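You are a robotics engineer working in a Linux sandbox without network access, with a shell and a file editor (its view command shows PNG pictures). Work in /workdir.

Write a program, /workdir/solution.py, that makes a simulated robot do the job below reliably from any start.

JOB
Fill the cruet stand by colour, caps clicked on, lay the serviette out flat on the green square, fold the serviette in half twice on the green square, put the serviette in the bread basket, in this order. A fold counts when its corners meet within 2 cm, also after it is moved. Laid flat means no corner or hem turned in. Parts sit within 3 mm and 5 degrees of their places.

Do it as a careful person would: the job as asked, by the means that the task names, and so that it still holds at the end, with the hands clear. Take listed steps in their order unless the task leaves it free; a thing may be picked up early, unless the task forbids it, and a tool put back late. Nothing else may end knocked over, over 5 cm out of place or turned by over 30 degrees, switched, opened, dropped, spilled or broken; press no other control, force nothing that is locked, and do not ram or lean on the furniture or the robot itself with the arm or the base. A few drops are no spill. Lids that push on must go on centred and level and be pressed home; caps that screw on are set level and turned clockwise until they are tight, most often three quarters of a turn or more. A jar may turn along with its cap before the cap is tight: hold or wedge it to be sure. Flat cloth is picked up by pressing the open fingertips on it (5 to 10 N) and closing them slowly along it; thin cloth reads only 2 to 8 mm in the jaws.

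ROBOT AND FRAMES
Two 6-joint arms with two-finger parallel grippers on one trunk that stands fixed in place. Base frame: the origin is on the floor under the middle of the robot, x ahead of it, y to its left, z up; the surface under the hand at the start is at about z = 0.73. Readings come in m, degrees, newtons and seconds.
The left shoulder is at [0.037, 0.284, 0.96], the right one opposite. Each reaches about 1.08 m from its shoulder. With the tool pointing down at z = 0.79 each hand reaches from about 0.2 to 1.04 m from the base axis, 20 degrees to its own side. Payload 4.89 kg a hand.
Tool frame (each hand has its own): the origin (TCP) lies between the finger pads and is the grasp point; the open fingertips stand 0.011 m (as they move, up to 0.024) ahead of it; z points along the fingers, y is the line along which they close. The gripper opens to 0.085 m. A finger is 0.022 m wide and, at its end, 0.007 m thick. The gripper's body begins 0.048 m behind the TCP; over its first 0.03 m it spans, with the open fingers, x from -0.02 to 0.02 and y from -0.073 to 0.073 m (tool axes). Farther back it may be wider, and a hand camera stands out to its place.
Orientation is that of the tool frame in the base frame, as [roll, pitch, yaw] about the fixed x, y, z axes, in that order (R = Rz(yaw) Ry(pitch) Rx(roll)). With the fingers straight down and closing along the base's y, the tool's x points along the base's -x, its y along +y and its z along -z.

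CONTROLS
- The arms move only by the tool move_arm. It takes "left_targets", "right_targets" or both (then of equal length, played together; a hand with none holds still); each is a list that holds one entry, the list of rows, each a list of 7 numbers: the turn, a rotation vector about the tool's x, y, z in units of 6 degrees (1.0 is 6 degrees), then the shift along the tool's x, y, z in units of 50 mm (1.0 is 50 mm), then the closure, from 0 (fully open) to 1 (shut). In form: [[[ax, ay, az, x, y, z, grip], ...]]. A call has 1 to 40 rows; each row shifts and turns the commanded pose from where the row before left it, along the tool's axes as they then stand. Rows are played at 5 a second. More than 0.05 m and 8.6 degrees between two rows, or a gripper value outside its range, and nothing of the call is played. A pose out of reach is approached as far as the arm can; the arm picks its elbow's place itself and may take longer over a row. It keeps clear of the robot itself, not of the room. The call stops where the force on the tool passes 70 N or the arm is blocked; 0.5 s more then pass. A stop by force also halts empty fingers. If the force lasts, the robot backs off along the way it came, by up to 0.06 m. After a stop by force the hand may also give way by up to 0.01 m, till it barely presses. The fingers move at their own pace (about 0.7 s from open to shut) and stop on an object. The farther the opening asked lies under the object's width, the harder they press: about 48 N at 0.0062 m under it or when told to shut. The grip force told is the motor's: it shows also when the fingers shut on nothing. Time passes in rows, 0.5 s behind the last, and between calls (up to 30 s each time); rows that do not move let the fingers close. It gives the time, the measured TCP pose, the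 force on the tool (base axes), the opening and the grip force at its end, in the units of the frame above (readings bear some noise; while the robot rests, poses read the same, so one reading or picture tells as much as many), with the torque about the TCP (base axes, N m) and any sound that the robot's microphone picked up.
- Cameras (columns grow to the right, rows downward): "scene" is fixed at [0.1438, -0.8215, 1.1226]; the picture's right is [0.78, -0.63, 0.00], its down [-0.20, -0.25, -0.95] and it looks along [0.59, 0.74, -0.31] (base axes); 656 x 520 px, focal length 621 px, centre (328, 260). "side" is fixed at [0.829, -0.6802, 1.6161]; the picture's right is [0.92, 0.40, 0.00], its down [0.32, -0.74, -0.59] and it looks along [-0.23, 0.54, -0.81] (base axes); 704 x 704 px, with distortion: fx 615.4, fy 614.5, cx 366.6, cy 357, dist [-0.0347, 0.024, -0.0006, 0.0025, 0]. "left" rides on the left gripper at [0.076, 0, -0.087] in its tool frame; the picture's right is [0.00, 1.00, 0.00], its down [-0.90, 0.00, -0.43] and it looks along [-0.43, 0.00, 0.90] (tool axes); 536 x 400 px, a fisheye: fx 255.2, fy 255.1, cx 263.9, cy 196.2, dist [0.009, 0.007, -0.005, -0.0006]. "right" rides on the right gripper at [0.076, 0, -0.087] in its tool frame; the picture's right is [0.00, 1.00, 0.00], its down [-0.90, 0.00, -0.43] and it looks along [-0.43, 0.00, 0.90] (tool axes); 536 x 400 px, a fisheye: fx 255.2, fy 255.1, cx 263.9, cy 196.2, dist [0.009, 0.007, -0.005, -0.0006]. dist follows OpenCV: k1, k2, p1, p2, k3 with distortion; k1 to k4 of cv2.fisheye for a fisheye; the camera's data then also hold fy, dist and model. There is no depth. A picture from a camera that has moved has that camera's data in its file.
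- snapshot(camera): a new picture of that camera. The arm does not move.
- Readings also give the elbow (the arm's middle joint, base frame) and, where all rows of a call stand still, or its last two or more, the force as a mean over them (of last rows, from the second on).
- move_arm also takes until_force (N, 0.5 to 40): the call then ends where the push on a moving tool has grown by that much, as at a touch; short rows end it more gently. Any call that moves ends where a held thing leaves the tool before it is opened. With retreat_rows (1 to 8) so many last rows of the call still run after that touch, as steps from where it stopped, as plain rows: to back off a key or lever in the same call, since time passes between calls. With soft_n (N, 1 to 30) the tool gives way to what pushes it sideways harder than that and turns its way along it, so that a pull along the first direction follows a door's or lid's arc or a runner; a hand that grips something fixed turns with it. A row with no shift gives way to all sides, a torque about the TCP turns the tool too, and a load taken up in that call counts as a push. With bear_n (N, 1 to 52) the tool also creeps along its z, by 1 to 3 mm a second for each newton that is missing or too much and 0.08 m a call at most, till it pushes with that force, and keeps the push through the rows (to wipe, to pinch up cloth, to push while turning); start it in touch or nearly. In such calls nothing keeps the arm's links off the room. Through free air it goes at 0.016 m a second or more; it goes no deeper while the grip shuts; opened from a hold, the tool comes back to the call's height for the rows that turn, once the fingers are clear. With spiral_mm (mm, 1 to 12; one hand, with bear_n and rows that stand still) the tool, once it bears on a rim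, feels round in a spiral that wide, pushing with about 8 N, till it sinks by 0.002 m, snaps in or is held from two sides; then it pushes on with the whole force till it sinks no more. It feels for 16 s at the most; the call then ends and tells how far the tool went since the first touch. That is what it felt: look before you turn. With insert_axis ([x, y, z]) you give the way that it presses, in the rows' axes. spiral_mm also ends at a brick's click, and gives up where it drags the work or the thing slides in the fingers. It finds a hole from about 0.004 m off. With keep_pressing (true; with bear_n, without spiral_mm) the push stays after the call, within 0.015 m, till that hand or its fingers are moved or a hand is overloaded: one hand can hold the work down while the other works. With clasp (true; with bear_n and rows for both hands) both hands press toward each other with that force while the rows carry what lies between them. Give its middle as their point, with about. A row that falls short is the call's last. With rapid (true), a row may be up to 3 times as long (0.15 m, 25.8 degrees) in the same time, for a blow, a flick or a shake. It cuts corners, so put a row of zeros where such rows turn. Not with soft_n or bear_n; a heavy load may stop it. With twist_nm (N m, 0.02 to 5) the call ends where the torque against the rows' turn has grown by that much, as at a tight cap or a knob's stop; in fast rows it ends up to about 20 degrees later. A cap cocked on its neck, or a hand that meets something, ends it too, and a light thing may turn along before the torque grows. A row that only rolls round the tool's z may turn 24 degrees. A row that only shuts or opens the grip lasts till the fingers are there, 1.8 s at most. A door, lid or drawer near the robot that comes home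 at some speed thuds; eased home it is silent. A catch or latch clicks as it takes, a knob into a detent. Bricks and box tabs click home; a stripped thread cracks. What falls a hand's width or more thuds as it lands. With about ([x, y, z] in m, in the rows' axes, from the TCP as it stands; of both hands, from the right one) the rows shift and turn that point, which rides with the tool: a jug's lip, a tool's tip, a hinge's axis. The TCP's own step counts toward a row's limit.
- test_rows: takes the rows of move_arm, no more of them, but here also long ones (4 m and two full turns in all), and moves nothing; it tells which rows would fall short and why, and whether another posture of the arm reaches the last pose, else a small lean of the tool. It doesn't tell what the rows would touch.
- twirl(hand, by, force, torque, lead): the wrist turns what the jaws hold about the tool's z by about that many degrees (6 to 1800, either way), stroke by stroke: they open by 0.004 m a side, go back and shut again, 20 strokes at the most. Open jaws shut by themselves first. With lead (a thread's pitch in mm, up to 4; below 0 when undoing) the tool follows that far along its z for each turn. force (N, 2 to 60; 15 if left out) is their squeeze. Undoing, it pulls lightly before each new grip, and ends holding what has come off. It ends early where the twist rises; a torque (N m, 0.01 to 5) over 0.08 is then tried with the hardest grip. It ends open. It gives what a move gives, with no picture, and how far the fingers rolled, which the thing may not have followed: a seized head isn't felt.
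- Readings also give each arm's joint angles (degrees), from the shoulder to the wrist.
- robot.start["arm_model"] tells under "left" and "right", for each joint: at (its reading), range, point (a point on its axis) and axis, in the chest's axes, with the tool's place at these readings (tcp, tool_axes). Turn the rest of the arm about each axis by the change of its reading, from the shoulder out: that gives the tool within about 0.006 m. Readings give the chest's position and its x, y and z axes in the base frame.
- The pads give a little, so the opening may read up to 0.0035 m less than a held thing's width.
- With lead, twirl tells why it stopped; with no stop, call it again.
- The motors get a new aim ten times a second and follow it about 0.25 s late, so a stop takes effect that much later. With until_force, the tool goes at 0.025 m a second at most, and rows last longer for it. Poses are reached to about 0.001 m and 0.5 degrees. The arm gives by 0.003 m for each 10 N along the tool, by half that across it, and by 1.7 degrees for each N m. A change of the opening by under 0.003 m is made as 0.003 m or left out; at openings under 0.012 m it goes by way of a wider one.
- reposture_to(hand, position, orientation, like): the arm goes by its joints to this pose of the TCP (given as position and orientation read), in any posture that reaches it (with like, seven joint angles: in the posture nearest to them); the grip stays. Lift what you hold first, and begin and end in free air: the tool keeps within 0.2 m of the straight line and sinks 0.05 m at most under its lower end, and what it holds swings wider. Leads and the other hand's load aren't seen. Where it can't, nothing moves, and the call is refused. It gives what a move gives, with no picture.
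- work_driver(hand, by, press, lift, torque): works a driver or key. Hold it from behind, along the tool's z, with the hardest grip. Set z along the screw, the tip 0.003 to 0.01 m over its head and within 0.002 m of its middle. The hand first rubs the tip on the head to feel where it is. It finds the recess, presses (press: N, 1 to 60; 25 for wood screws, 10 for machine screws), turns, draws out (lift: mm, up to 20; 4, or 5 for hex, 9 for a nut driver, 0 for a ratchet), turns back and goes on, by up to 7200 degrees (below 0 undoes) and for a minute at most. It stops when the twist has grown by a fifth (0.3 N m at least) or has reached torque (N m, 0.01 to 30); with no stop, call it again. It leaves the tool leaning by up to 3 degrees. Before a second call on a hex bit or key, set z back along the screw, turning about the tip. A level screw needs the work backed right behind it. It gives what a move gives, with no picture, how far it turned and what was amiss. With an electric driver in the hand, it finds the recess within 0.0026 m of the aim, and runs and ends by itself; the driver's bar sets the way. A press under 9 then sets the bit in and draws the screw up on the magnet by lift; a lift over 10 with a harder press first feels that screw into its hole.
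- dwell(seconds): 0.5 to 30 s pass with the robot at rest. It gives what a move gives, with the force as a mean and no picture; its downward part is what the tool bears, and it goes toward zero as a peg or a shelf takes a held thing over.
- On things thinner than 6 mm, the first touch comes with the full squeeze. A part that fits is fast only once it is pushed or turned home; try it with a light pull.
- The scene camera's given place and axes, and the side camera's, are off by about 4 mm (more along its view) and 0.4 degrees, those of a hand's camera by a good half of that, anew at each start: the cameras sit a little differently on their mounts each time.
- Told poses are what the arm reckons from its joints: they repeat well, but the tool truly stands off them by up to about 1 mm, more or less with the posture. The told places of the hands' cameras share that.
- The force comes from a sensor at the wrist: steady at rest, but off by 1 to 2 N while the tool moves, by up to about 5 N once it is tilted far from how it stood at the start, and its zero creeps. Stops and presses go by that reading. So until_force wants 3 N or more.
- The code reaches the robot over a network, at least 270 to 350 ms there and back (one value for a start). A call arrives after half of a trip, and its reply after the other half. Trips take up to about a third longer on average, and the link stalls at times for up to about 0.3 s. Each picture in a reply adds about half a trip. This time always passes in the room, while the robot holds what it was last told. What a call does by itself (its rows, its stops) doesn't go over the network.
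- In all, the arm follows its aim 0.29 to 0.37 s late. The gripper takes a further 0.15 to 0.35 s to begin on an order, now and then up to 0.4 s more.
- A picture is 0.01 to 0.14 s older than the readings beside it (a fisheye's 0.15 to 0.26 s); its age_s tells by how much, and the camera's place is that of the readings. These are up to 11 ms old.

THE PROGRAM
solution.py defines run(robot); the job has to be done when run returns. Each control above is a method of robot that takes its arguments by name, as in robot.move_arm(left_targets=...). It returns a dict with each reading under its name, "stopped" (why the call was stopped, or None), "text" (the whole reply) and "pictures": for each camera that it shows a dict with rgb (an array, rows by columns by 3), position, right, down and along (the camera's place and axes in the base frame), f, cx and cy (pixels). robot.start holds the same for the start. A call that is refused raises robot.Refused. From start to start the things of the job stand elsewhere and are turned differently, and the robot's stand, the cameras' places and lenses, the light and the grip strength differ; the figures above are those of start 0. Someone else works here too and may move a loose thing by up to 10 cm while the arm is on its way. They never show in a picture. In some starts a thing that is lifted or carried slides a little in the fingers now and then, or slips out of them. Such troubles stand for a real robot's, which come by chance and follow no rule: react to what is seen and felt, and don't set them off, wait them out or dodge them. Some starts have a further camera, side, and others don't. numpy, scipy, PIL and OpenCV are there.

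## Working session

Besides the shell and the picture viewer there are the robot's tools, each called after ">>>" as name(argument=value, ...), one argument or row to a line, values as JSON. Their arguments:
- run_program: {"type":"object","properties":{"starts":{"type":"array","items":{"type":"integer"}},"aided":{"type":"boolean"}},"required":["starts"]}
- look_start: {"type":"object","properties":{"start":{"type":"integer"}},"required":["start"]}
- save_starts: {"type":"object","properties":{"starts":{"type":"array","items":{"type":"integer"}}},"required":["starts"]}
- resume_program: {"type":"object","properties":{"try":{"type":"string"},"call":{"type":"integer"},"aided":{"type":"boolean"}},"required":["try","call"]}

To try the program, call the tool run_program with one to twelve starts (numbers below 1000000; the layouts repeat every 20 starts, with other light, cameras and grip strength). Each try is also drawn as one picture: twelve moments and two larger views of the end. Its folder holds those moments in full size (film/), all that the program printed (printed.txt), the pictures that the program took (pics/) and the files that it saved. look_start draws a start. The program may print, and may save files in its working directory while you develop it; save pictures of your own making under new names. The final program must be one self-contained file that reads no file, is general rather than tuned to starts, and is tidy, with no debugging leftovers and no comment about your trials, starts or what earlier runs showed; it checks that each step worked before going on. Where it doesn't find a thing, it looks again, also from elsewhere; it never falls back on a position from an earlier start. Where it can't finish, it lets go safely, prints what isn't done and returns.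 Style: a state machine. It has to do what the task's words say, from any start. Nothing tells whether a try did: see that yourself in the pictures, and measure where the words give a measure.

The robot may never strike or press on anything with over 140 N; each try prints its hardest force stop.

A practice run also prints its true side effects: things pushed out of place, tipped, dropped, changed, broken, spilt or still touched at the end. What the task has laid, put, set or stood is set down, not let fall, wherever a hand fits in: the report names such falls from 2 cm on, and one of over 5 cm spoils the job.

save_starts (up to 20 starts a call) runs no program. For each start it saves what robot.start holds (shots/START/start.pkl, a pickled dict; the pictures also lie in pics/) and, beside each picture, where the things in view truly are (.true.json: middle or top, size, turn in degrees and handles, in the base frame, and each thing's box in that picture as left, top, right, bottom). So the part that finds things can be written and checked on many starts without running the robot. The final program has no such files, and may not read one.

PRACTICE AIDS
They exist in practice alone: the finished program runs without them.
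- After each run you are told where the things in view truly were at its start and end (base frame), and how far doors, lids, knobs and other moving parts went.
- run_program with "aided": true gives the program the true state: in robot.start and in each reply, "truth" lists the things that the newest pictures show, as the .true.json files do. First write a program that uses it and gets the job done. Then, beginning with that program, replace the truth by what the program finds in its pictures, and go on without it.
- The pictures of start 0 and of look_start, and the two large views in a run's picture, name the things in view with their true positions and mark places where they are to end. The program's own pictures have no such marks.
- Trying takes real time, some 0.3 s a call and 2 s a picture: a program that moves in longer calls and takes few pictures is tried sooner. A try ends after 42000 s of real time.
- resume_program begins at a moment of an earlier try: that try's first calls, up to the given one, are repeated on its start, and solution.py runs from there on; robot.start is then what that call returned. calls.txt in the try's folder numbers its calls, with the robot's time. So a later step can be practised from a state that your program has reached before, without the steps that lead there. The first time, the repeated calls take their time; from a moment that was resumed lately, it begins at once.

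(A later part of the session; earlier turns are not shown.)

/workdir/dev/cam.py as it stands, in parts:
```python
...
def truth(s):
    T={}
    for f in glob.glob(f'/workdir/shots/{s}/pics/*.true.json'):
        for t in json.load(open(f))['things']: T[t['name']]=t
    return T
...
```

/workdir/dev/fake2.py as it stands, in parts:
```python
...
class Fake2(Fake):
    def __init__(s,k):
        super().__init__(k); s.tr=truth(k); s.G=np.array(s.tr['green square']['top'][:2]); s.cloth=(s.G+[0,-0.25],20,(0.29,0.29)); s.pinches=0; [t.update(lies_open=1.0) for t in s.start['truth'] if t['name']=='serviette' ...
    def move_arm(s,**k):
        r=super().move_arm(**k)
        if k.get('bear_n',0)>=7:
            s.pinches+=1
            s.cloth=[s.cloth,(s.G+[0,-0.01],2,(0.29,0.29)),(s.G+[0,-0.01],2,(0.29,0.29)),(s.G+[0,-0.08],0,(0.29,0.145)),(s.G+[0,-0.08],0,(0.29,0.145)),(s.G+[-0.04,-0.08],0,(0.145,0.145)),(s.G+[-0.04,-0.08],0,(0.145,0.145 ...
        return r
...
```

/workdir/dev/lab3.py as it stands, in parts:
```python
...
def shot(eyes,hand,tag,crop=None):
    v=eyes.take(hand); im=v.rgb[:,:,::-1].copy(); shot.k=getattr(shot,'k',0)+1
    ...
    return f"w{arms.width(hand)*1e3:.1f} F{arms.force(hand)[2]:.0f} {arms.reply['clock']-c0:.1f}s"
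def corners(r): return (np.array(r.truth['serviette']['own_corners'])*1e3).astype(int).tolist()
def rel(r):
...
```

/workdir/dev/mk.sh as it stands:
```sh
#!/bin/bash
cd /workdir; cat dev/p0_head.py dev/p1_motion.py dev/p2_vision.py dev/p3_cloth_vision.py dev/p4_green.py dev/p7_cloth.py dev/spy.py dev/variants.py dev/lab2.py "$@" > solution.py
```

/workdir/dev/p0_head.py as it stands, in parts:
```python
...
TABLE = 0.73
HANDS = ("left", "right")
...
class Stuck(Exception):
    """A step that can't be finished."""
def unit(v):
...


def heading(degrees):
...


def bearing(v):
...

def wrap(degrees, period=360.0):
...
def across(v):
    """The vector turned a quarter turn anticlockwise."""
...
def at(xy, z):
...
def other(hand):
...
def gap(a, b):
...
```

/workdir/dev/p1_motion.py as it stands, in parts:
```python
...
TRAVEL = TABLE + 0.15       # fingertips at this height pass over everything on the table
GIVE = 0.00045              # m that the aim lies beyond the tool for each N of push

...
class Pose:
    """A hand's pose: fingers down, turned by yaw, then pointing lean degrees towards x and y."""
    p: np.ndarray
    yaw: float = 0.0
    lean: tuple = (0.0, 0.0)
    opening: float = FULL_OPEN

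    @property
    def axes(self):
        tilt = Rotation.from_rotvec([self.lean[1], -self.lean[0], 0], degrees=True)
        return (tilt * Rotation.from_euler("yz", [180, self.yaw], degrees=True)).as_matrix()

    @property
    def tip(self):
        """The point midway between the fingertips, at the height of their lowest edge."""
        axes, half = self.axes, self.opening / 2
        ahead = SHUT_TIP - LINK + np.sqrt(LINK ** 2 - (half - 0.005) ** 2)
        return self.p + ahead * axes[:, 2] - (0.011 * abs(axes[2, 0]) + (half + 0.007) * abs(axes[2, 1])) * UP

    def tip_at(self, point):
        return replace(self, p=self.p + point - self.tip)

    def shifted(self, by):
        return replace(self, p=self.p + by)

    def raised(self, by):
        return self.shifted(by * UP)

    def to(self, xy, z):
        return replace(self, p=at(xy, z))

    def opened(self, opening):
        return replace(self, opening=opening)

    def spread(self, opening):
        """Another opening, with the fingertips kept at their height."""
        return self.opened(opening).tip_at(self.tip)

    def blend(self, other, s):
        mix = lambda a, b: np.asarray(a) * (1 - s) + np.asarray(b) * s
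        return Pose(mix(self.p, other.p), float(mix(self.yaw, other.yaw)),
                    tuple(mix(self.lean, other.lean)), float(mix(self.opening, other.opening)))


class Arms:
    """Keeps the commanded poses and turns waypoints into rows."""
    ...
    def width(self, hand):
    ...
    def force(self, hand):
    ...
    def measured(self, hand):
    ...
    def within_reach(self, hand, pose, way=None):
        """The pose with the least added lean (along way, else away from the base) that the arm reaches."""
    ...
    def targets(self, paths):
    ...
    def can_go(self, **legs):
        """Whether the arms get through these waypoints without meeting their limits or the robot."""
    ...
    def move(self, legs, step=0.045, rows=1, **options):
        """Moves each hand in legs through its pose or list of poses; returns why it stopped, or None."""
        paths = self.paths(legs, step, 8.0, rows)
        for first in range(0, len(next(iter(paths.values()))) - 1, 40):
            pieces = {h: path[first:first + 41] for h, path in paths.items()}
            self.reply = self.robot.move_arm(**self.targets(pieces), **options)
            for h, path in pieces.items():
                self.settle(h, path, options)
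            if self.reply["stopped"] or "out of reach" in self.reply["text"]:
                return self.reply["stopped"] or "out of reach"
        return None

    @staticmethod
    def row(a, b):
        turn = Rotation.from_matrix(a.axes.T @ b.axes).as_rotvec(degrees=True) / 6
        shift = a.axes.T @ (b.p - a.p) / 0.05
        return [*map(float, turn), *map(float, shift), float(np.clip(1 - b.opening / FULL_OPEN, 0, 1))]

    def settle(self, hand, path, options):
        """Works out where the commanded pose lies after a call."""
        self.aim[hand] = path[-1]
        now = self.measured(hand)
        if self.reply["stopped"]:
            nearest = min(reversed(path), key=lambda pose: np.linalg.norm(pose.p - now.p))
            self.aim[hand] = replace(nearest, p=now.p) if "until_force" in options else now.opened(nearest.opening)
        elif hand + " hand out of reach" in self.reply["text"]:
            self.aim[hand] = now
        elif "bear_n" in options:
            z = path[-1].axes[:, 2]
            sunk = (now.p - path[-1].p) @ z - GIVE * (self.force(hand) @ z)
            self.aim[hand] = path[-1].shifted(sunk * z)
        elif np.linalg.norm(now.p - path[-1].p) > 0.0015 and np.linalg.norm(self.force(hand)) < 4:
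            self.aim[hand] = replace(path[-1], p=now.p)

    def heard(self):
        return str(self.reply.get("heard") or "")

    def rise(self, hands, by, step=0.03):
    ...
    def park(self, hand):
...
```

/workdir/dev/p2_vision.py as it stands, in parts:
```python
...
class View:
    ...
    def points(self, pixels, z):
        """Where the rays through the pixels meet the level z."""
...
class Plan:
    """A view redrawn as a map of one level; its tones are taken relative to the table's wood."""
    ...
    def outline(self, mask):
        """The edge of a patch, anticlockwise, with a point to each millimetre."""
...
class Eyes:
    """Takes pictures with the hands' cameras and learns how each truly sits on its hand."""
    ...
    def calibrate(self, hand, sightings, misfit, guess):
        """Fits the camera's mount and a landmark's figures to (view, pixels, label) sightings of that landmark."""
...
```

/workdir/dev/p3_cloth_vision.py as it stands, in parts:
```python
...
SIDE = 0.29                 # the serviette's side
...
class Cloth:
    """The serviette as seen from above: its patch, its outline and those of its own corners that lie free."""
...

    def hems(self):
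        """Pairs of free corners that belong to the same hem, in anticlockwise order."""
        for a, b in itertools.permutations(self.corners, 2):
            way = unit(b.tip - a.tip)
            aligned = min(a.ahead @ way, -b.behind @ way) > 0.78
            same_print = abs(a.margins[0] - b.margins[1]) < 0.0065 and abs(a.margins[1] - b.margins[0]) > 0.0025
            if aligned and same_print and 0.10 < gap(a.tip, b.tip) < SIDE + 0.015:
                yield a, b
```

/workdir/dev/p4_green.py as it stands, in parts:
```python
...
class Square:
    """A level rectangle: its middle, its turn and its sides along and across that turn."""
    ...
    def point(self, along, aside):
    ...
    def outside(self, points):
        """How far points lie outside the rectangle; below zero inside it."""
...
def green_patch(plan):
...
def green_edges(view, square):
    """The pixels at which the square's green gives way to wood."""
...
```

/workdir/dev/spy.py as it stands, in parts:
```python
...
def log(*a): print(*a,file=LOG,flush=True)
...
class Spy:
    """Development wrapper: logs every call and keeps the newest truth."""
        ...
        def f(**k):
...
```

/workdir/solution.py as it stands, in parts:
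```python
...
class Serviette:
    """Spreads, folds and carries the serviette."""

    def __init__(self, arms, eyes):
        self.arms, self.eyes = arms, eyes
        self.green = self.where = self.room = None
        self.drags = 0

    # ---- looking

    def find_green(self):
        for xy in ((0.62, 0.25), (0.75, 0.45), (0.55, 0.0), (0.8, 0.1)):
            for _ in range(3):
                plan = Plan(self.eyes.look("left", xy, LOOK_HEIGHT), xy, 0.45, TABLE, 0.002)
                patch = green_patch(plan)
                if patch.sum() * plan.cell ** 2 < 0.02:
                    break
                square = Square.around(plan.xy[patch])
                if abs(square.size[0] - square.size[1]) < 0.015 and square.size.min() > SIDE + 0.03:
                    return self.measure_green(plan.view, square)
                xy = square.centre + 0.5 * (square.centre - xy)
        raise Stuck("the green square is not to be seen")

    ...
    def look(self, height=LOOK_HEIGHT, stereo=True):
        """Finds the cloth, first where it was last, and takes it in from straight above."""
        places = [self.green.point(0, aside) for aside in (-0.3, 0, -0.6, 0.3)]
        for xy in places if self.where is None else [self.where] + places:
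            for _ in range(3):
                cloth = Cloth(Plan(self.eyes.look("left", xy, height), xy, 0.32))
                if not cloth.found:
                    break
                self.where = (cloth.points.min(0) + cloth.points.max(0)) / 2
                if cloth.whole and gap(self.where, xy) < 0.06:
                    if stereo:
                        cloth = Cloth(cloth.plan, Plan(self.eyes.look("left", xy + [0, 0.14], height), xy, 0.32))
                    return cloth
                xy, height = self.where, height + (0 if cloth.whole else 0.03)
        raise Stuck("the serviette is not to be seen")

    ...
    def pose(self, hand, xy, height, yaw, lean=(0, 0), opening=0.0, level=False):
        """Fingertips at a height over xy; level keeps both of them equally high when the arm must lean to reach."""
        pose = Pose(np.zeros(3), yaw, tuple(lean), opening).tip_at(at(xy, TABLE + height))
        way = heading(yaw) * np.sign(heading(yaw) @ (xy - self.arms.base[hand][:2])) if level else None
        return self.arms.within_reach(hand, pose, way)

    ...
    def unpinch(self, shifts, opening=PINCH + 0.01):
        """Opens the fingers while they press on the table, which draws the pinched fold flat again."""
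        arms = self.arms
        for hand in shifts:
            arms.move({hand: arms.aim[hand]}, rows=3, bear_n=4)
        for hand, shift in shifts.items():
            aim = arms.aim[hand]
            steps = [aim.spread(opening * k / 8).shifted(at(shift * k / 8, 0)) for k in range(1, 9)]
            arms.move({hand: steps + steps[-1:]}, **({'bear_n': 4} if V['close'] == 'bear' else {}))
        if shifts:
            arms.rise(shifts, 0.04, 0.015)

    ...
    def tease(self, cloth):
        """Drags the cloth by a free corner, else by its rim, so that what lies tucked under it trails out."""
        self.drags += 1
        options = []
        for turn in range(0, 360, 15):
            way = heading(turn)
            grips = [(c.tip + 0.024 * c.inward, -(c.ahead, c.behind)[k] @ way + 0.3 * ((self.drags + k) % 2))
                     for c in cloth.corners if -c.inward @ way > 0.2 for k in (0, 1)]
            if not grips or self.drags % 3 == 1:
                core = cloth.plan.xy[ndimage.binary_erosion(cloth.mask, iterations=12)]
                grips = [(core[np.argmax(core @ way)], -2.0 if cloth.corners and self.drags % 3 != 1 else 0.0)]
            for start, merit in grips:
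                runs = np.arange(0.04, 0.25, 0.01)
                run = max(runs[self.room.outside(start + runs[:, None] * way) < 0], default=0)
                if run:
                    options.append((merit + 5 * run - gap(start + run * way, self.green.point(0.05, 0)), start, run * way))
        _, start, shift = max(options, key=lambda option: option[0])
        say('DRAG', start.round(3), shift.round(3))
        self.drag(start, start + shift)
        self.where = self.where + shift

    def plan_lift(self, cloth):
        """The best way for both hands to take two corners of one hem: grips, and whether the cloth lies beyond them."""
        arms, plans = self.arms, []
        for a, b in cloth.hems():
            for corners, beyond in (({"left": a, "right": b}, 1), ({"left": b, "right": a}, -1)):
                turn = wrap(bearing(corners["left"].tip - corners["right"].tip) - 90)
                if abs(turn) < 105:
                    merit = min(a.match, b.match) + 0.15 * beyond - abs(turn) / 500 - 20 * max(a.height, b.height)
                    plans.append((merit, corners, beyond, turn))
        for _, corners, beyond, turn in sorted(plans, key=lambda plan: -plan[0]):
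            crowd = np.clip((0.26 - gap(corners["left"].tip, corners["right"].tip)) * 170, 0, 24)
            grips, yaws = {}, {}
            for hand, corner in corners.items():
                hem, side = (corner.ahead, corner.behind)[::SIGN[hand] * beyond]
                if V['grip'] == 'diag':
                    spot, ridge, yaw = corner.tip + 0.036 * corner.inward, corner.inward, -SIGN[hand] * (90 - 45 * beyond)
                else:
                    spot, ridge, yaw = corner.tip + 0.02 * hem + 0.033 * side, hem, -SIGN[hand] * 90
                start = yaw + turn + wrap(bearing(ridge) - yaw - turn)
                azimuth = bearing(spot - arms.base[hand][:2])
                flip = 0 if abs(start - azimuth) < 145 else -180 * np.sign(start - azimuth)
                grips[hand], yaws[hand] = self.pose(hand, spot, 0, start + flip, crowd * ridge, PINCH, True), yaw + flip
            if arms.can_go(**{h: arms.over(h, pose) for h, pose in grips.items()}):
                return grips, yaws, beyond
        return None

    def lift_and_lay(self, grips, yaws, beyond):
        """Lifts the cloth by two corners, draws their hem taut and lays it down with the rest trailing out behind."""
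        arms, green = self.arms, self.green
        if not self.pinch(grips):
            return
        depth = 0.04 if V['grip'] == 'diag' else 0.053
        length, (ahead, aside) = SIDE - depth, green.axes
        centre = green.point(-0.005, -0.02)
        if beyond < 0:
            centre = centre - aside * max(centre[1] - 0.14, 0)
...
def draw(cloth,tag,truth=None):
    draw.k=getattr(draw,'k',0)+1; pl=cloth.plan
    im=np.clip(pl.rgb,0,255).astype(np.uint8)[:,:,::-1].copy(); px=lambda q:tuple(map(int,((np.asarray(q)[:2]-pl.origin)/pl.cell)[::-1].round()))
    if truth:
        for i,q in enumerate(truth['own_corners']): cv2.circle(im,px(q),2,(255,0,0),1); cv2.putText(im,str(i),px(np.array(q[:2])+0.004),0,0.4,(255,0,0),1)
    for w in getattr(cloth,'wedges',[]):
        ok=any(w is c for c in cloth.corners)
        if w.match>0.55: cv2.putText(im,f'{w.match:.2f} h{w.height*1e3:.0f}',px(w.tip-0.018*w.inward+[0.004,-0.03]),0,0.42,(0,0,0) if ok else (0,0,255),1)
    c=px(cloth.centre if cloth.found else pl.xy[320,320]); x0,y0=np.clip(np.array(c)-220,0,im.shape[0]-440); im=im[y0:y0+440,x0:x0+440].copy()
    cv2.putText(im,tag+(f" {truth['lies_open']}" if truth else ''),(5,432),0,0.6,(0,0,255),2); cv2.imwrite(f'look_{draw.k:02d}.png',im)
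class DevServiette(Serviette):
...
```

```bash
cd /workdir; cp dev/p7_cloth.py dev/old_p7.py; sed -i 's/^SIDE = 0.29  .*/SIDE = 0.294                # the serviette'"'"'s side/' dev/p3_cloth_vision.py; cat > dev/p7_cloth.py <<'EOF'
# ---------------------------------------------------------------- handling the serviette

PINCH = 0.04                # the opening from which one layer is pinched up
WIDE_PINCH = 0.056          # and two layers
CORNER_GRIP = 0.036         # from a corner's tip to where it is pinched
CORNER_PRESS = 0.024        # and to where a fingertip slides it
FOLD_LEAD = 0.0045          # the half that lands on top is taken this much shorter
LOOK_HEIGHT = 0.44
SIGN = {"left": 1, "right": -1}


class Slipped(Exception):
    """The cloth has left the fingers."""


class Fingers:
    """What one or both hands do to cloth that lies on the table."""

    def __init__(self, arms):
        self.arms = arms

    def pose(self, hand, xy, height, yaw, lean=(0, 0), opening=0.0, level=False):
        """Fingertips at a height over xy; level keeps both of them equally high when the arm must lean to reach."""
        pose = Pose(np.zeros(3), yaw, tuple(lean), opening).tip_at(at(xy, TABLE + height))
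        way = heading(yaw) * np.sign(heading(yaw) @ (xy - self.arms.base[hand][:2])) if level else None
        return self.arms.within_reach(hand, pose, way)

    def approach(self, poses):
        """Brings the fingertips to just over the table at these poses; false if something is in their way."""
        arms = self.arms
        if len(poses) == 1:
            arms.park(other(*poses))
        legs = {h: arms.over(h, pose.raised(0.03)) + [pose.raised(0.016), pose.raised(0.004)] for h, pose in poses.items()}
        if arms.move(legs):
            arms.rise(poses, 0.05)
            return False
        return True

    def press(self, hands, force):
        for _ in range(3):
            self.arms.move({h: self.arms.aim[h] for h in hands}, rows=4, bear_n=force)
            if all(self.arms.force(h)[2] > 0.4 * force for h in hands):
                break

    def slide(self, starts, ends):
        """Presses the shut fingertips on the cloth and slides it along the table."""
        arms = self.arms
        if self.approach(starts):
            self.press(starts, 4)
            arms.move({h: arms.aim[h].shifted(ends[h].p - starts[h].p) for h in starts}, 0.02, rows=4, bear_n=4)
            arms.rise(starts, 0.04, 0.02)

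    def holds(self, hand):
        return self.arms.aim[hand].opening < 0.001 and 0.0009 < self.arms.width(hand) < 0.02

    def pinch(self, hand, pose, force=7, drift=(0, 0)):
        """Presses the open fingertips on the cloth and shuts them along it, rocking a little, while the hand drifts."""
        arms = self.arms
        for extra in (0, 5):
            if extra:
                arms.move({hand: [arms.aim[hand].raised(0.012), pose.raised(0.02), pose.raised(0.004)]}, 0.01)
            self.press([hand], force + extra)
            aim = arms.aim[hand]
            steps = [replace(aim.spread(pose.opening * (1 - k / 10)).shifted(at(drift, 0) * k / 10), yaw=aim.yaw + k % 2)
                     for k in range(1, 11)]
            arms.move({hand: steps + steps[-1:]})
            if self.holds(hand):
                return
        raise Slipped

    def unpinch(self, shifts, opening=PINCH + 0.01):
        """Opens the fingers while they press on the table, which draws the pinched fold flat again."""
        arms = self.arms
        self.press(shifts, 4)
        steps = {h: [replace(arms.aim[h].spread(opening * k / 8).shifted(at(shift * k / 8, 0)), yaw=arms.aim[h].yaw + k % 2)
                     for k in (1, 2, 3, 4, 5, 6, 7, 8, 8)] for h, shift in shifts.items()}
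        arms.move(steps)
        arms.rise(shifts, 0.04, 0.015)

    def carry(self, legs, step, **options):
        """A move with the cloth in the fingers."""
        for _ in range(3):
            stopped = self.arms.move(legs, step, **options)
            if not all(self.holds(h) for h in legs):
                raise Slipped
            if not stopped or options:
                return
            legs = {h: self.arms.still_ahead(h, poses) for h, poses in legs.items()}

    def let_go(self, hands, away):
        """Opens the fingers from a fold and tips it over as they leave."""
        arms = self.arms
        arms.move({h: arms.aim[h].spread(0.02) for h in hands})
        arms.move({h: [arms.aim[h].shifted(at(0.01 * away, 0.015)), arms.aim[h].shifted(at(0.015 * away, 0.06))] for h in hands}, 0.015)


def lay_path(end, trail, length, low):
    """Places and heights along which a hanging length of cloth is swept onto the table and drawn out to the end."""
    return [(end + run * trail, height) for run, height in
            ((length + 0.055, length + 0.012), (length - 0.015, length - 0.03), (0.012, low + 0.022), (0, low))]


class Serviette:
    """Spreads, folds and carries the serviette."""

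    def __init__(self, arms, eyes):
        self.arms, self.eyes, self.fingers = arms, eyes, Fingers(arms)
        self.green = self.where = None
        self.drags = self.squarings = 0

    # ---- looking

    def find_green(self):
        for xy in ((0.62, 0.25), (0.75, 0.45), (0.55, 0.0), (0.8, 0.1)):
            for _ in range(3):
                plan = Plan(self.eyes.look("left", xy, LOOK_HEIGHT), xy, 0.45, TABLE, 0.002)
                patch = green_patch(plan)
                if patch.sum() * plan.cell ** 2 < 0.02:
                    break
                square = Square.around(plan.xy[patch])
                if abs(square.size[0] - square.size[1]) < 0.015 and square.size.min() > SIDE + 0.03:
                    return self.measure_green(plan.view, square)
                xy = square.centre + 0.5 * (square.centre - xy)
        raise Stuck("the green square is not to be seen")

    def measure_green(self, first, square):
        views = [first] + [self.eyes.look("left", square.centre, height, yaw)
                           for height, yaw in ((LOOK_HEIGHT, 90), (0.33, 0), (LOOK_HEIGHT, -90))]
        sightings = [(view, green_edges(view, square), None) for view in views]
        shape = lambda x: Square(x[:2], np.degrees(x[2]), (x[3], x[3]))
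        misfit = lambda x, view, pixels, _: shape(x).outside(view.points(pixels, TABLE))
        self.green = shape(self.eyes.calibrate("left", [s for s in sightings if len(s[1]) > 8], misfit,
                                               [*square.centre, np.radians(square.turn), square.size.mean()]))

    def look(self, height=LOOK_HEIGHT, stereo=True):
        """Finds the cloth, first where it was last, and takes it in from above."""
        places = [self.green.point(0, aside) for aside in (-0.3, 0, -0.6, 0.3)]
        for xy in places if self.where is None else [self.where] + places:
            for _ in range(3):
                cloth = Cloth(Plan(self.eyes.look("left", xy, height), xy, 0.32))
                if not cloth.found:
                    break
                self.where = (cloth.points.min(0) + cloth.points.max(0)) / 2
                if cloth.whole and gap(self.where, xy) < 0.07:
                    if stereo and cloth.corners and not cloth.open:
                        cloth = Cloth(cloth.plan, Plan(self.eyes.look("left", xy + [0, 0.14], height), xy, 0.32))
                    return cloth
                xy, height = self.where, height + (0 if cloth.whole else 0.03)
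        raise Stuck("the serviette is not to be seen")

    # ---- spreading

    def on_green(self, cloth):
        return self.green.outside(cloth.outline).max() < -0.003

    def spread(self, cloth):
        """One step towards a flat cloth on the green square."""
        if cloth.open and self.squarings < 3 and self.square_up(cloth):
            self.squarings += 1
            return
        plan = self.plan_lift(cloth)
        if plan:
            self.squarings = 0
            self.lift_and_lay(*plan)
        else:
            self.tease(cloth)

    def square_up(self, cloth):
        """Slides two corners of an open cloth to their places, so that the rest is drawn flat behind them."""
        arms, green, options = self.arms, self.green, []
        tips, ideal = cloth.squared()
        shift = green.centre - tips.mean(0)
        slack = np.array([(tip - place) @ c.inward for tip, place, c in zip(tips, ideal, cloth.corners)]).clip(0)
        for i in range(4):
            pair = [i, (i + 1) % 4]
            out = heading(green.turn + 90 * round((bearing(tips[pair].mean(0) - tips.mean(0)) - green.turn) / 90))
            need = shift @ out
            middle = green.centre + out * np.clip(0.025 - need, 0, 0.028)
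            middle = middle - across(out) * (shift @ across(out) - np.clip(shift @ across(out), -max(need, 0.025), max(need, 0.025)))
            starts = [tips[k] + CORNER_PRESS * cloth.corners[k].inward for k in pair]
            ends = [middle + (SIDE / 2 + 0.002 - CORNER_PRESS / np.sqrt(2)) * (out + side * across(out)) for side in (-1, 1)]
            options.append((need + 2 * slack[pair].sum(), out, starts, ends))
        for _, out, starts, ends in sorted(options, key=lambda option: -option[0])[:2]:
            order = np.argsort([-(start @ [0.5, 1]) for start in starts])
            begin, finish = {}, {}
            for hand, k in zip(HANDS, order):
                lean = max((self.fingers.pose(hand, xy, 0, 0).lean for xy in (starts[k], ends[k])), key=np.linalg.norm)
                yaw = bearing(starts[k] - arms.base[hand][:2])
                begin[hand], finish[hand] = (self.fingers.pose(hand, xy, 0, yaw, lean) for xy in (starts[k], ends[k]))
            if all(self.on_table(start) for start in starts) and arms.can_go(**{h: arms.over(h, begin[h]) + [finish[h]] for h in HANDS}):
                self.fingers.slide(begin, finish)
                self.where = np.mean(ends, 0) - out * SIDE / 2
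                return True
        return False

    def on_table(self, xy):
        """Whether a spot is clear of the table's near edge."""
        return (xy - self.green.centre) @ self.green.axes[0] > -self.green.size[0] / 2 + 0.005

    def tease(self, cloth):
        """Drags the cloth by a free corner, else by its rim, so that what lies tucked under it trails out."""
        self.drags += 1
        green, options = self.green, []
        core = cloth.plan.xy[ndimage.binary_erosion(cloth.mask, iterations=14)]
        core = core if len(core) else cloth.points
        room = Square(green.point(0.02, -0.03), green.turn, (0.32, 0.48))
        for turn in range(0, 360, 15):
            way = heading(turn)
            grips = [(c.tip + CORNER_PRESS * c.inward, -(c.ahead, c.behind)[k] @ way + 0.3 * ((self.drags + k) % 2))
                     for c in cloth.corners if -c.inward @ way > 0.2 for k in (0, 1)]
            if not grips or self.drags % 3 == 1:
                grips = [(core[np.argmax(core @ way)], -2.0 if cloth.corners and self.drags % 3 != 1 else 0.0)]
            for start, merit in grips:
                runs = np.arange(0.04, 0.25, 0.01)
                nearest = cloth.outline[np.argmin(cloth.outline @ green.axes[0])]
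                runs = [run for run in runs if room.outside(start + run * way) < 0
                        and (way @ green.axes[0] >= 0 or self.on_table(nearest + run * way))]
                if runs and self.on_table(start + 0.02 * green.axes[0]):
                    end = start + max(runs) * way
                    options.append((merit + 5 * max(runs) - gap(end, green.point(0.05, 0)), start, end))
        if not options:
            raise Stuck("the serviette lies where it can't be dragged")
        _, start, end = max(options, key=lambda option: option[0])
        yaw = wrap(bearing(end - start) + 90, 180)
        lean = max((self.fingers.pose("left", xy, 0, yaw).lean for xy in (start, end)), key=np.linalg.norm)
        self.fingers.slide(*({"left": self.fingers.pose("left", xy, 0, yaw, lean)} for xy in (start, end)))
        self.where = self.where + 0.8 * (end - start)

    def plan_lift(self, cloth):
        """The best way for both hands to take two corners of one hem: grips, and whether the cloth lies beyond them."""
        arms, plans = self.arms, []
        for a, b in cloth.hems():
            for corners, beyond in (({"left": a, "right": b}, 1), ({"left": b, "right": a}, -1)):
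                turn = wrap(bearing(corners["left"].tip - corners["right"].tip) - 90)
                if abs(turn) < 105 and self.on_table(a.tip + 0.02 * a.inward) and self.on_table(b.tip + 0.02 * b.inward):
                    merit = min(a.match, b.match) + 0.15 * beyond - abs(turn) / 500 - 20 * max(a.height, b.height)
                    plans.append((merit, corners, beyond, turn))
        for _, corners, beyond, turn in sorted(plans, key=lambda plan: -plan[0]):
            crowd = np.clip((0.26 - gap(corners["left"].tip, corners["right"].tip)) * 170, 0, 24)
            grips, drifts, yaws = {}, {}, {}
            for hand, corner in corners.items():
                spot, yaw = corner.tip + CORNER_GRIP * corner.inward, -SIGN[hand] * (90 - 45 * beyond)
                start = yaw + turn + wrap(bearing(corner.inward) - yaw - turn)
                azimuth = bearing(spot - arms.base[hand][:2])
                flip = 0 if abs(start - azimuth) < 145 else -180 * np.sign(start - azimuth)
                grips[hand] = self.fingers.pose(hand, spot, 0, start + flip, crowd * corner.inward, PINCH, True)
                drifts[hand] = -SIGN[hand] * beyond * across(corner.inward) * PINCH / 2
                yaws[hand] = yaw + flip
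            if arms.can_go(**{h: arms.over(h, pose) for h, pose in grips.items()}):
                return grips, drifts, yaws, beyond
        return None

    def lift_and_lay(self, grips, drifts, yaws, beyond):
        """Lifts the cloth by two corners, draws their hem taut and lays it down with the rest trailing out behind."""
        arms, fingers, green = self.arms, self.fingers, self.green
        if not fingers.approach(grips):
            return
        for hand in HANDS:
            fingers.pinch(hand, grips[hand], drift=drifts[hand])
        ahead, aside = green.axes
        centre = green.point(0.02 * beyond, 0)
        if beyond < 0:
            centre = centre - aside * max(centre[1] - 0.14, 0)
        path = lay_path(centre - beyond * ahead * (SIDE / 2 - 0.035), beyond * ahead, SIDE - 0.025, 0.003)

        def pair(xy, height, apart):
            crowd = np.clip((0.21 - apart) * 200, 0, 22)
            return {h: fingers.pose(h, xy + SIGN[h] * aside * apart / 2, height, green.turn + yaws[h], -SIGN[h] * crowd * aside,
                                    level=height < 0.03) for h in HANDS}

        apart = lambda: gap(arms.measured("left").tip, arms.measured("right").tip) - 0.005
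        top = (path[0][0], SIDE + 0.06)
        high = pair(*top, min(apart(), 0.205))
        fingers.carry({h: [arms.aim[h].raised(0.02), arms.within_reach(h, arms.aim[h].raised(0.26)), high[h]] for h in HANDS}, 0.035)
        fingers.carry(pair(*top, SIDE - 0.02), 0.005, until_force=3)
        stages = [pair(xy, height, apart()) for xy, height in path]
        fingers.carry({h: [stage[h] for stage in stages] for h in HANDS}, 0.03)
        fingers.unpinch({h: 0.025 * unit(SIGN[h] * aside - beyond * ahead) for h in HANDS})
        self.where = centre

    def set_down(self):
        """After a slip, lays down whatever a hand still holds and takes both hands clear."""
        arms, fingers = self.arms, self.fingers
        holding = [h for h in HANDS if fingers.holds(h)]
        for hand in HANDS:
            if hand not in holding:
                arms.move({hand: arms.aim[hand].spread(PINCH).raised(0.05)})
                arms.park(hand)
        for hand in holding:
            aim = arms.aim[hand]
            height = aim.tip[2] - TABLE
            if height > 0.03:
                end = self.green.point(-0.05, -0.1 if hand == "right" else 0.05)
                arms.move({hand: fingers.pose(hand, end, 0.004, aim.yaw)}, 0.03)
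            fingers.unpinch({hand: np.zeros(2)})
        self.where = self.green.centre

    # ---- folding

    def fold_grips(self, spots, openings):
        """Grips at both ends of the line along which the cloth is to fold, leaning apart where they are close."""
        line = unit(spots["left"] - spots["right"])
        crowd = np.clip((0.2 - gap(*spots.values())) * 200, 0, 20)
        yaws = {h: wrap(bearing(line), 90) - 90 * SIGN[h] * (abs(line[1]) > abs(line[0])) for h in HANDS}
        return {h: self.fingers.pose(h, spots[h], 0, yaws[h], -SIGN[h] * crowd * line, openings[h], True) for h in HANDS}

    def lay_fold(self, grips, end, trail):
        """Lifts the cloth by its pinched middle line, so that the halves hang together, and lays them down as one."""
        arms, fingers = self.arms, self.fingers
        line = grips["left"].tip[:2] - grips["right"].tip[:2]
        level, turn = across(trail) * np.sign(across(trail) @ line), wrap(bearing(line) - self.green.turn, 90)
        crowd = np.clip((0.2 - np.linalg.norm(line)) * 200, 0, 20)
        length = SIDE / 2 - PINCH / 2
        legs = {h: [arms.aim[h].raised(0.02), arms.within_reach(h, grips[h].spread(0).raised(length + 0.025))] +
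                [fingers.pose(h, xy + SIGN[h] * level * np.linalg.norm(line) / 2, height, grips[h].yaw - turn, -SIGN[h] * crowd * level)
                 for xy, height in lay_path(end, trail, length, 0.008)] for h in HANDS}
        fingers.carry(legs, 0.022)
        fingers.let_go(HANDS, -trail)
        self.where = end + trail * SIDE / 5

    def fold_once(self, cloth):
        ahead, aside = self.green.axes
        tips = np.array([c.tip for c in cloth.corners])
        middles = (tips + np.roll(tips, 1, 0)) / 2
        far, near = middles[np.argmax(middles @ ahead)], middles[np.argmin(middles @ ahead)]
        line = unit(far - near)
        spots = {"left": far - 0.02 * line + FOLD_LEAD * across(line), "right": near + 0.02 * line + FOLD_LEAD * across(line)}
        grips = self.fold_grips(spots, {"left": PINCH, "right": PINCH})
        if self.fingers.approach(grips):
            for hand in HANDS:
                self.fingers.pinch(hand, grips[hand])
            self.lay_fold(grips, self.green.point(0, -0.135), aside)

    def fold_twice(self, cloth):
        arms, fingers, green = self.arms, self.fingers, self.green
        box = cloth.box()
        spots = {h: box.point(FOLD_LEAD, SIGN[h] * (box.size[1] / 2 - 0.022)) for h in HANDS}
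        grips = self.fold_grips(spots, {"left": V['wide'], "right": V['spine']})
        if not fingers.approach(grips):
            return
        for hand in V['order']:
            fingers.pinch(hand, grips[hand], V['force'] if hand == "left" else 8)
        fingers.carry({h: arms.aim[h].raised(0.04) for h in HANDS}, 0.015)
        self.has_both_layers(box)
        self.lay_fold(grips, green.point(-0.09, (box.centre - green.centre) @ green.axes[1]), green.axes[0])

    def has_both_layers(self, box):
        return True

    # ---- into the basket

    def put_into(self, basket, cloth):
        """Takes the folded cloth by its last fold and draws it over the rim into the basket, so that it lands flat."""
        arms, fingers, box = self.arms, self.fingers, cloth.box()
        opening = PINCH + 0.006
        grip = fingers.pose("right", box.point(opening / 2 - 0.012 - box.size[0] / 2, 0.012), 0, box.turn + 90, opening=opening, level=True)
        if not fingers.approach({"right": grip}):
            return
        fingers.pinch("right", grip, 6, box.axes[0] * opening / 2)
        over = lambda out, height: fingers.pose("right", basket.point(0, basket.size[1] / 2 + out), height, basket.turn)
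        aim = arms.aim["right"]
        fingers.carry({"right": [aim.raised(0.05), arms.within_reach("right", aim.raised(0.19)), over(0.14, 0.19), over(0.06, 0.155)]}, 0.03)
        fingers.carry({"right": [over(0.04, 0.15), over(-0.03, 0.12), over(-0.08, 0.06), over(-0.125, 0.025), over(-0.15, 0.01)]}, 0.015)
        fingers.let_go(["right"], -basket.axes[1])
        self.where = basket.centre
EOF
python3 - <<'EOF'
p='/workdir/dev/p3_cloth_vision.py'; s=open(p).read()
s=s.replace('''    def hems(self):''','''    @property
    def open(self):
        """Whether all four corners lie free and nearly as far apart as on the flat cloth."""
        tips = np.array([c.tip for c in self.corners]).reshape(-1, 2)
        sides = np.linalg.norm(tips - np.roll(tips, 1, 0), axis=1)
        return len(tips) == 4 and sides.min() > 0.88 * SIDE and self.area > 0.9 * SIDE ** 2

    @property
    def flat(self):
        """Whether it lies as a full square with no corner or hem turned in."""
        if not self.open:
            return False
        tips, ideal = self.squared()
        square = Square(ideal.mean(0), bearing(ideal[1] - ideal[0]), (SIDE, SIDE))
        return (self.area > 0.98 * SIDE ** 2 and np.linalg.norm(tips - ideal, axis=1).max() < 0.008
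                and square.outside(self.outline).min() > -0.008)

    def squared(self):
        """The four corners, and those of the true square that lies closest to them."""
        tips = np.array([c.tip for c in self.corners])
        middle = tips.mean(0)
        turn = bearing(sum(heading(bearing(tip - middle) - 90 * k) for k, tip in enumerate(tips)))
        return tips, np.array([middle + SIDE / np.sqrt(2) * heading(turn + 90 * k) for k in range(4)])

    def box(self):
        """The rectangle whose sides run along the outline."""
        shape = lambda x: Square(x[:2], np.degrees(x[2]), x[3:])
        around = Square.around(self.outline)
        guess = [*around.centre, np.radians(around.turn), *(around.size - 0.004)]
        return shape(least_squares(lambda x: shape(x).outside(self.outline), guess, loss="soft_l1", f_scale=0.002).x)

    def hems(self):''')
open(p,'w').write(s)
p='/workdir/dev/p1_motion.py'; s=open(p).read()
s=s.replace('''    def heard(self):''','''    def still_ahead(self, hand, poses):
        """Those of a stopped move's waypoints that the hand has yet to pass."""
        poses = list(poses) if isinstance(poses, (list, tuple)) else [poses]
        return poses[min(self.passed, len(poses) - 1):]

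    def heard(self):''')
open(p,'w').write(s)
EOF
```

```text
(no output)
```

```bash
cd /workdir; python3 - <<'EOF'
p='/workdir/dev/p1_motion.py'; s=open(p).read()
a=s.index("    def still_ahead"); b=s.index("    def heard(self)"); s=s[:a]+s[b:]
a=s.index("        paths = self.paths(legs, step, 8.0, rows)"); b=s.index("    @staticmethod\n    def row(")
s=s[:a]+'''        paths = self.paths(legs, step, 8.0, rows)
        while True:
            pieces = {h: path[:41] for h, path in paths.items()}
            self.reply = self.robot.move_arm(**self.targets(pieces), **options)
            for h, path in pieces.items():
                self.settle(h, path, options)
            rest = {h: path[41:] for h, path in paths.items()}
            if self.reply["stopped"] or not any(rest.values()):
                return self.reply["stopped"] or (OUT_OF_REACH if OUT_OF_REACH in self.reply["text"] else None)
            paths = self.paths(rest, 0.049, 8.5)

'''+s[b:]
s=s.replace('''hand + " hand out of reach" in''','''f"{hand} hand {OUT_OF_REACH}" in''')
s=s.replace('''GIVE = 0.00045 ''','''OUT_OF_REACH = "out of reach"
GIVE = 0.00045 ''')
open(p,'w').write(s)
p='/workdir/dev/p7_cloth.py'; s=open(p).read()
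a=s.index("        for _ in range(3):\n            stopped = self.arms.move(legs, step"); b=s.index("    def let_go")
s=s[:a]+'''        stopped = self.arms.move(legs, step, **options)
        if stopped == OUT_OF_REACH and not options:
            self.arms.move({h: poses[-1] if isinstance(poses, list) else poses for h, poses in legs.items()}, step)
        elif stopped and not options:
            raise Slipped
        if not all(self.holds(h) for h in legs):
            raise Slipped

'''+s[b:]
open(p,'w').write(s)
EOF
cat > dev/lab2.py <<'EOF'
def draw(cloth,tag,truth=None):
    draw.k=getattr(draw,'k',0)+1; pl=cloth.plan
    im=np.clip(pl.rgb,0,255).astype(np.uint8)[:,:,::-1].copy(); px=lambda q:tuple(map(int,((np.asarray(q)[:2]-pl.origin)/pl.cell)[::-1].round()))
    if truth:
        for i,q in enumerate(truth['own_corners']): cv2.circle(im,px(q),3,(255,0,0),-1); cv2.putText(im,str(i),px(np.array(q[:2])+0.004),0,0.6,(255,0,0),2)
    for w in getattr(cloth,'wedges',[]):
        ok=any(w is c for c in cloth.corners)
        if ok: cv2.circle(im,px(w.tip),9,(0,0,0),2)
        elif w.match>0.55: cv2.circle(im,px(w.tip),9,(0,0,255),2)
    c=px(cloth.centre if cloth.found else pl.xy[320,320]); x0,y0=np.clip(np.array(c)-220,0,im.shape[0]-440); im=im[y0:y0+440,x0:x0+440].copy()
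    cv2.putText(im,tag+(f" {truth['lies_open']}" if truth else ''),(5,428),0,1.0,(0,0,255),3); cv2.imwrite(f'look_{draw.k:02d}.png',im)
def traced(cls,*names):
    for name in names:
        def wrap_(f,name=name):
            def g(s,*a,**k):
                log('DO',name); DevServiette.tag=name[:9]; return f(s,*a,**k)
            return g
        setattr(cls,name,wrap_(getattr(cls,name)))
class DevServiette(Serviette):
    tag='heap'
    def look(s,*a,**k):
        cl=super().look(*a,**k); s.report(cl); return cl
    def report(s,cl):
        t=s.arms.robot.truth.get('serviette'); tag={'fold_once':'half','fold_twic':'quarter','put_into':'basket'}.get(s.tag,s.tag); draw(cl,tag,t)
        if not cl.found: return
        b=cl.box(); o=b.outside(cl.outline)
        log('LOOK',draw.k,tag,'A%.4f'%cl.area,len(cl.corners),len(list(cl.hems())),'open',cl.open,'flat',cl.flat,'box',b.size.round(3),round(o.min(),3),round(o.max(),3),[(w.tip.round(3).tolist(),float(round(w.match,2)),round(w.height,3),np.round(w.margins,3).tolist()) for w in cl.corners])
        if t:
            C=np.array(t['own_corners']); log('TRUE',t['lies_open'],t['top_z'],t['own_corners'],'sides',[round(gap(C[i],C[i-1]),3) for i in range(4)],'diags',round(gap(C[0],C[2]),3),round(gap(C[1],C[3]),3))
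    def has_both_layers(s,box):
        w=[s.arms.width(h) for h in HANDS]; shot(s.eyes,'left',f"{V['wide']} {V['force']} {V['order'][0]} w{w}"); log('LAYERS',w,box.centre.round(3),box.size.round(3),corners(s.arms.robot)); return True
traced(DevServiette,'square_up','tease','lift_and_lay','set_down','fold_once','fold_twice','put_into')
_pinch=Fingers.pinch
def pinch_(s,hand,*a,**k):
    try: _pinch(s,hand,*a,**k)
    finally: log('P',hand,s.arms.width(hand))
Fingers.pinch=pinch_
_say=say
def say(*a): log(*a)
EOF
cat > dev/e7.py <<'EOF'
def run(robot):
    global V
    n=int(robot.start['left_position'][0]*1e4+robot.start['right_position'][1]*1e4)%6
    wide,force=((0.056,12),(0.044,16),(0.064,8))[n%3]
    V=dict(wide=wide,force=force,spine=0.044,order=HANDS[::(-1,1)[n%2]]); _say(V)
    r=Spy(robot); arms=Arms(r); eyes=Eyes(arms); S=DevServiette(arms,eyes)
    S.find_green(); log('GREEN',S.green.centre,S.green.turn,S.green.size,eyes.mount['left'].round(4))
    for k in range(15):
        cl=S.look()
        if cl.flat and S.on_green(cl) or k==14 or time.time()-r.t0>2500: break
        try: S.spread(cl)
        except Slipped: S.set_down()
    _say('flat',cl.flat,k,r.truth['serviette']['lies_open'],'t',round(time.time()-r.t0))
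    if not cl.open: return
    try:
        S.fold_once(cl); cl=S.look(0.36,False)
        S.fold_twice(cl); cl=S.look(0.32,False)
        B=r.truth['basket']; basket=Square(B['top'][:2],wrap(B['yaw'],90),(0.2,0.2))
        eyes.look('right',basket.centre,0.3); S.put_into(basket,cl)
    except Slipped: _say('slipped'); S.set_down(); S.look(); return
    S.report(Cloth(Plan(eyes.look('right',basket.centre,0.3),basket.centre,0.32)))
    _say(rel(r)[:10],'t',round(time.time()-r.t0))
EOF
python3 - <<'EOF'
p='/workdir/dev/fake2.py'; s=open(p).read()
s=s.replace("(0.29,0.29)","(0.296,0.296)").replace("if k.get('bear_n',0)>=7:","if k.get('bear_n',0)>=6:").replace("s.cloth=(s.G+[0,-0.25],20,(0.296,0.296))","s.cloth=(s.G+[0,-0.25],20,(0.296,0.25))")
s=s.replace("        r=super().move_arm(**k)\n","        r=super().move_arm(**k)\n        for h in('left','right'): r[h+'_ft_force']=[0,0,k.get('bear_n',0)]\n        if k.get('bear_n')==4 and len(list(k.values())[0][0])>=4 and abs(list(k.values())[0][0][0][3])>0.01: s.cloth=(s.G+[0,-0.01],2,s.cloth[2])\n")
s=s.replace("[s.cloth,(s.G+[0,-0.01],2,(0.296,0.296)),(s.G+[0,-0.01],2,(0.296,0.296))","[s.cloth,(s.G+[0,-0.1],2,(0.296,0.296)),(s.G+[0,-0.1],8,(0.296,0.296))")
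open(p,'w').write(s)
EOF
dev/mk.sh dev/lab3.py dev/e7.py; cd /tmp/w; for k in 0 2 4 9; do python3 /workdir/dev/fake2.py $k 2>&1 | tail -3; done; grep -v TRUE log.txt | cut -c1-150 | tail -95
```

```text
{'wide': 0.064, 'force': 8, 'spine': 0.044, 'order': ('left', 'right')}
flat False 14 1.0 t 8
{'wide': 0.064, 'force': 8, 'spine': 0.044, 'order': ('left', 'right')}
flat False 14 1.0 t 9
{'wide': 0.044, 'force': 16, 'spine': 0.044, 'order': ('left', 'right')}
flat False 14 1.0 t 8
{'wide': 0.064, 'force': 8, 'spine': 0.044, 'order': ('left', 'right')}
flat False 14 1.0 t 9
#104 t5 c0.0 mv {'bear_n': 4}  L[0.6686, 0.1789, 0.7578] F[0, 0, 4] w0.0016 
#105 t5 c0.0 mv {'bear_n': 4}  L[0.7886, 0.3868, 0.7578] F[0, 0, 4] w0.0016 
#106 t5 c0.0 mv   L[0.7886, 0.3868, 0.7978] F[0, 0, 0] w0.0016 
#107 t5 c0.0 mv   L[0.7708, 0.2867, 1.0744] F[0, 0, 0] w0.085 
#108 t5 c0.0 snapshot {'camera': 'left'}  
#109 t5 c0.0 mv   L[0.6748, 0.1197, 1.0744] F[0, 0, 0] w0.085 
#110 t5 c0.0 snapshot {'camera': 'left'}  
#111 t5 c0.0 mv   L[0.6748, 0.2597, 1.0744] F[0, 0, 0] w0.085 
#112 t5 c0.0 snapshot {'camera': 'left'}  
LOOK 8 tease A0.0213 1 0 open False flat False box [0.145 0.145] -0.002 0.001 [([0.538, 0.049], 0.94, 0.0, [0.023, 0.023])]
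DO tease
#113 t5 c0.0 mv   L[0.5554, 0.0657, 0.7578] F[0, 0, 0] w0.0016 
#114 t5 c0.0 mv {'bear_n': 4}  L[0.5554, 0.0657, 0.7578] F[0, 0, 4] w0.0016 
#115 t5 c0.0 mv {'bear_n': 4}  L[0.5916, -0.0695, 0.7578] F[0, 0, 4] w0.0016 
#116 t5 c0.0 mv   L[0.5916, -0.0695, 0.7978] F[0, 0, 0] w0.0016 
#117 t5 c0.0 mv   L[0.7033, 0.0115, 1.0744] F[0, 0, 0] w0.085 
#118 t5 c0.0 snapshot {'camera': 'left'}  
#119 t5 c0.0 mv   L[0.6748, 0.1195, 1.0744] F[0, 0, 0] w0.085 
#120 t5 c0.0 snapshot {'camera': 'left'}  
#121 t5 c0.0 mv   L[0.6748, 0.2595, 1.0744] F[0, 0, 0] w0.085 
#122 t5 c0.0 snapshot {'camera': 'left'}  
LOOK 9 tease A0.0213 1 0 open False flat False box [0.145 0.145] -0.001 0.001 [([0.538, 0.049], 0.94, 0.0, [0.023, 0.023])]
DO tease
#123 t6 c0.0 mv   L[0.5552, 0.0655, 0.7578] F[0, 0, 0] w0.0016 
#124 t6 c0.0 mv {'bear_n': 4}  L[0.5552, 0.0655, 0.7578] F[0, 0, 4] w0.0016 
#125 t6 c0.0 mv {'bear_n': 4}  L[0.5915, -0.0698, 0.7578] F[0, 0, 4] w0.0016 
#126 t6 c0.0 mv   L[0.5915, -0.0698, 0.7978] F[0, 0, 0] w0.0016 
#127 t6 c0.0 mv   L[0.7033, 0.0119, 1.0744] F[0, 0, 0] w0.085 
#128 t6 c0.0 snapshot {'camera': 'left'}  
#129 t6 c0.0 mv   L[0.6748, 0.1199, 1.0744] F[0, 0, 0] w0.085 
#130 t6 c0.0 snapshot {'camera': 'left'}  
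#131 t6 c0.0 mv   L[0.6748, 0.2599, 1.0744] F[0, 0, 0] w0.085 
#132 t6 c0.0 snapshot {'camera': 'left'}  
LOOK 10 tease A0.0213 1 0 open False flat False box [0.145 0.144] -0.002 0.001 [([0.538, 0.049], 0.94, 0.0, [0.023, 0.023])]
DO tease
#133 t6 c0.0 mv   L[0.6685, 0.1784, 0.7578] F[0, 0, 0] w0.0016 
#134 t6 c0.0 mv {'bear_n': 4}  L[0.6685, 0.1784, 0.7578] F[0, 0, 4] w0.0016 
#135 t6 c0.0 mv {'bear_n': 4}  L[0.7885, 0.3862, 0.7578] F[0, 0, 4] w0.0016 
#136 t6 c0.0 mv   L[0.7885, 0.3862, 0.7978] F[0, 0, 0] w0.0016 
#137 t6 c0.0 mv   L[0.7703, 0.2867, 1.0743] F[0, 0, 0] w0.085 
#138 t6 c0.0 snapshot {'camera': 'left'}  
#139 t6 c0.0 mv   L[0.6753, 0.1197, 1.0743] F[0, 0, 0] w0.085 
#140 t6 c0.0 snapshot {'camera': 'left'}  
#141 t6 c0.0 mv   L[0.6753, 0.2597, 1.0743] F[0, 0, 0] w0.085 
#142 t6 c0.0 snapshot {'camera': 'left'}  
LOOK 11 tease A0.0213 1 0 open False flat False box [0.146 0.145] -0.002 0.001 [([0.538, 0.048], 0.94, 0.0, [0.023, 0.023])]
DO tease
#143 t7 c0.0 mv   L[0.555, 0.0656, 0.7577] F[0, 0, 0] w0.0016 
#144 t7 c0.0 mv {'bear_n': 4}  L[0.555, 0.0656, 0.7577] F[0, 0, 4] w0.0016 
#145 t7 c0.0 mv {'bear_n': 4}  L[0.5912, -0.0697, 0.7577] F[0, 0, 4] w0.0016 
#146 t7 c0.0 mv   L[0.5912, -0.0697, 0.7977] F[0, 0, 0] w0.0016 
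#147 t7 c0.0 mv   L[0.7038, 0.012, 1.0744] F[0, 0, 0] w0.085 
#148 t7 c0.0 snapshot {'camera': 'left'}  
#149 t7 c0.0 mv   L[0.6748, 0.12, 1.0744] F[0, 0, 0] w0.085 
#150 t7 c0.0 snapshot {'camera': 'left'}  
#151 t7 c0.0 mv   L[0.6748, 0.26, 1.0744] F[0, 0, 0] w0.085 
#152 t7 c0.0 snapshot {'camera': 'left'}  
LOOK 12 tease A0.0213 1 0 open False flat False box [0.145 0.145] -0.001 0.001 [([0.538, 0.049], 0.94, 0.0, [0.023, 0.023])]
DO tease
#153 t7 c0.0 mv   L[0.5551, 0.0657, 0.7578] F[0, 0, 0] w0.0016 
#154 t7 c0.0 mv {'bear_n': 4}  L[0.5551, 0.0657, 0.7578] F[0, 0, 4] w0.0016 
#155 t7 c0.0 mv {'bear_n': 4}  L[0.5913, -0.0695, 0.7578] F[0, 0, 4] w0.0016 
#156 t7 c0.0 mv   L[0.5913, -0.0695, 0.7978] F[0, 0, 0] w0.0016 
#157 t7 c0.0 mv   L[0.7038, 0.0118, 1.0744] F[0, 0, 0] w0.085 
#158 t7 c0.0 snapshot {'camera': 'left'}  
#159 t7 c0.0 mv   L[0.6748, 0.1198, 1.0744] F[0, 0, 0] w0.085 
#160 t7 c0.0 snapshot {'camera': 'left'}  
#161 t7 c0.0 mv   L[0.6748, 0.2598, 1.0744] F[0, 0, 0] w0.085 
#162 t7 c0.0 snapshot {'camera': 'left'}  
LOOK 13 tease A0.0213 1 0 open False flat False box [0.145 0.145] -0.001 0.001 [([0.538, 0.049], 0.94, 0.0, [0.023, 0.023])]
DO tease
#163 t8 c0.0 mv   L[0.6685, 0.1783, 0.7578] F[0, 0, 0] w0.0016 
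#164 t8 c0.0 mv {'bear_n': 4}  L[0.6685, 0.1783, 0.7578] F[0, 0, 4] w0.0016 
#165 t8 c0.0 mv {'bear_n': 4}  L[0.7885, 0.3861, 0.7578] F[0, 0, 4] w0.0016 
#166 t8 c0.0 mv   L[0.7885, 0.3861, 0.7978] F[0, 0, 0] w0.0016 
#167 t8 c0.0 mv   L[0.7703, 0.2861, 1.0744] F[0, 0, 0] w0.085 
#168 t8 c0.0 snapshot {'camera': 'left'}  
#169 t8 c0.0 mv   L[0.6753, 0.1201, 1.0744] F[0, 0, 0] w0.085 
#170 t8 c0.0 snapshot {'camera': 'left'}  
#171 t8 c0.0 mv   L[0.6753, 0.2601, 1.0744] F[0, 0, 0] w0.085 
#172 t8 c0.0 snapshot {'camera': 'left'}  
LOOK 14 tease A0.0214 1 0 open False flat False box [0.146 0.145] -0.001 0.001 [([0.539, 0.047], 0.93, 0.0, [0.023, 0.023])]
DO tease
#173 t8 c0.0 mv   L[0.5547, 0.0644, 0.7578] F[0, 0, 0] w0.0016 
#174 t8 c0.0 mv {'bear_n': 4}  L[0.5547, 0.0644, 0.7578] F[0, 0, 4] w0.0016 
#175 t8 c0.0 mv {'bear_n': 4}  L[0.6297, -0.0655, 0.7578] F[0, 0, 4] w0.0016 
#176 t8 c0.0 mv   L[0.6297, -0.0655, 0.7978] F[0, 0, 0] w0.0016 
#177 t8 c0.0 mv   L[0.7348, 0.0161, 1.0744] F[0, 0, 0] w0.085 
#178 t8 c0.0 snapshot {'camera': 'left'}  
#179 t8 c0.0 mv   L[0.6748, 0.1201, 1.0744] F[0, 0, 0] w0.085 
#180 t8 c0.0 snapshot {'camera': 'left'}  
#181 t8 c0.0 mv   L[0.6748, 0.2601, 1.0744] F[0, 0, 0] w0.085 
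#182 t8 c0.0 snapshot {'camera': 'left'}  
LOOK 15 tease A0.0213 1 0 open False flat False box [0.145 0.145] -0.002 0.001 [([0.538, 0.046], 0.93, 0.0, [0.023, 0.023])]
flat False 14 1.0 t 9
```

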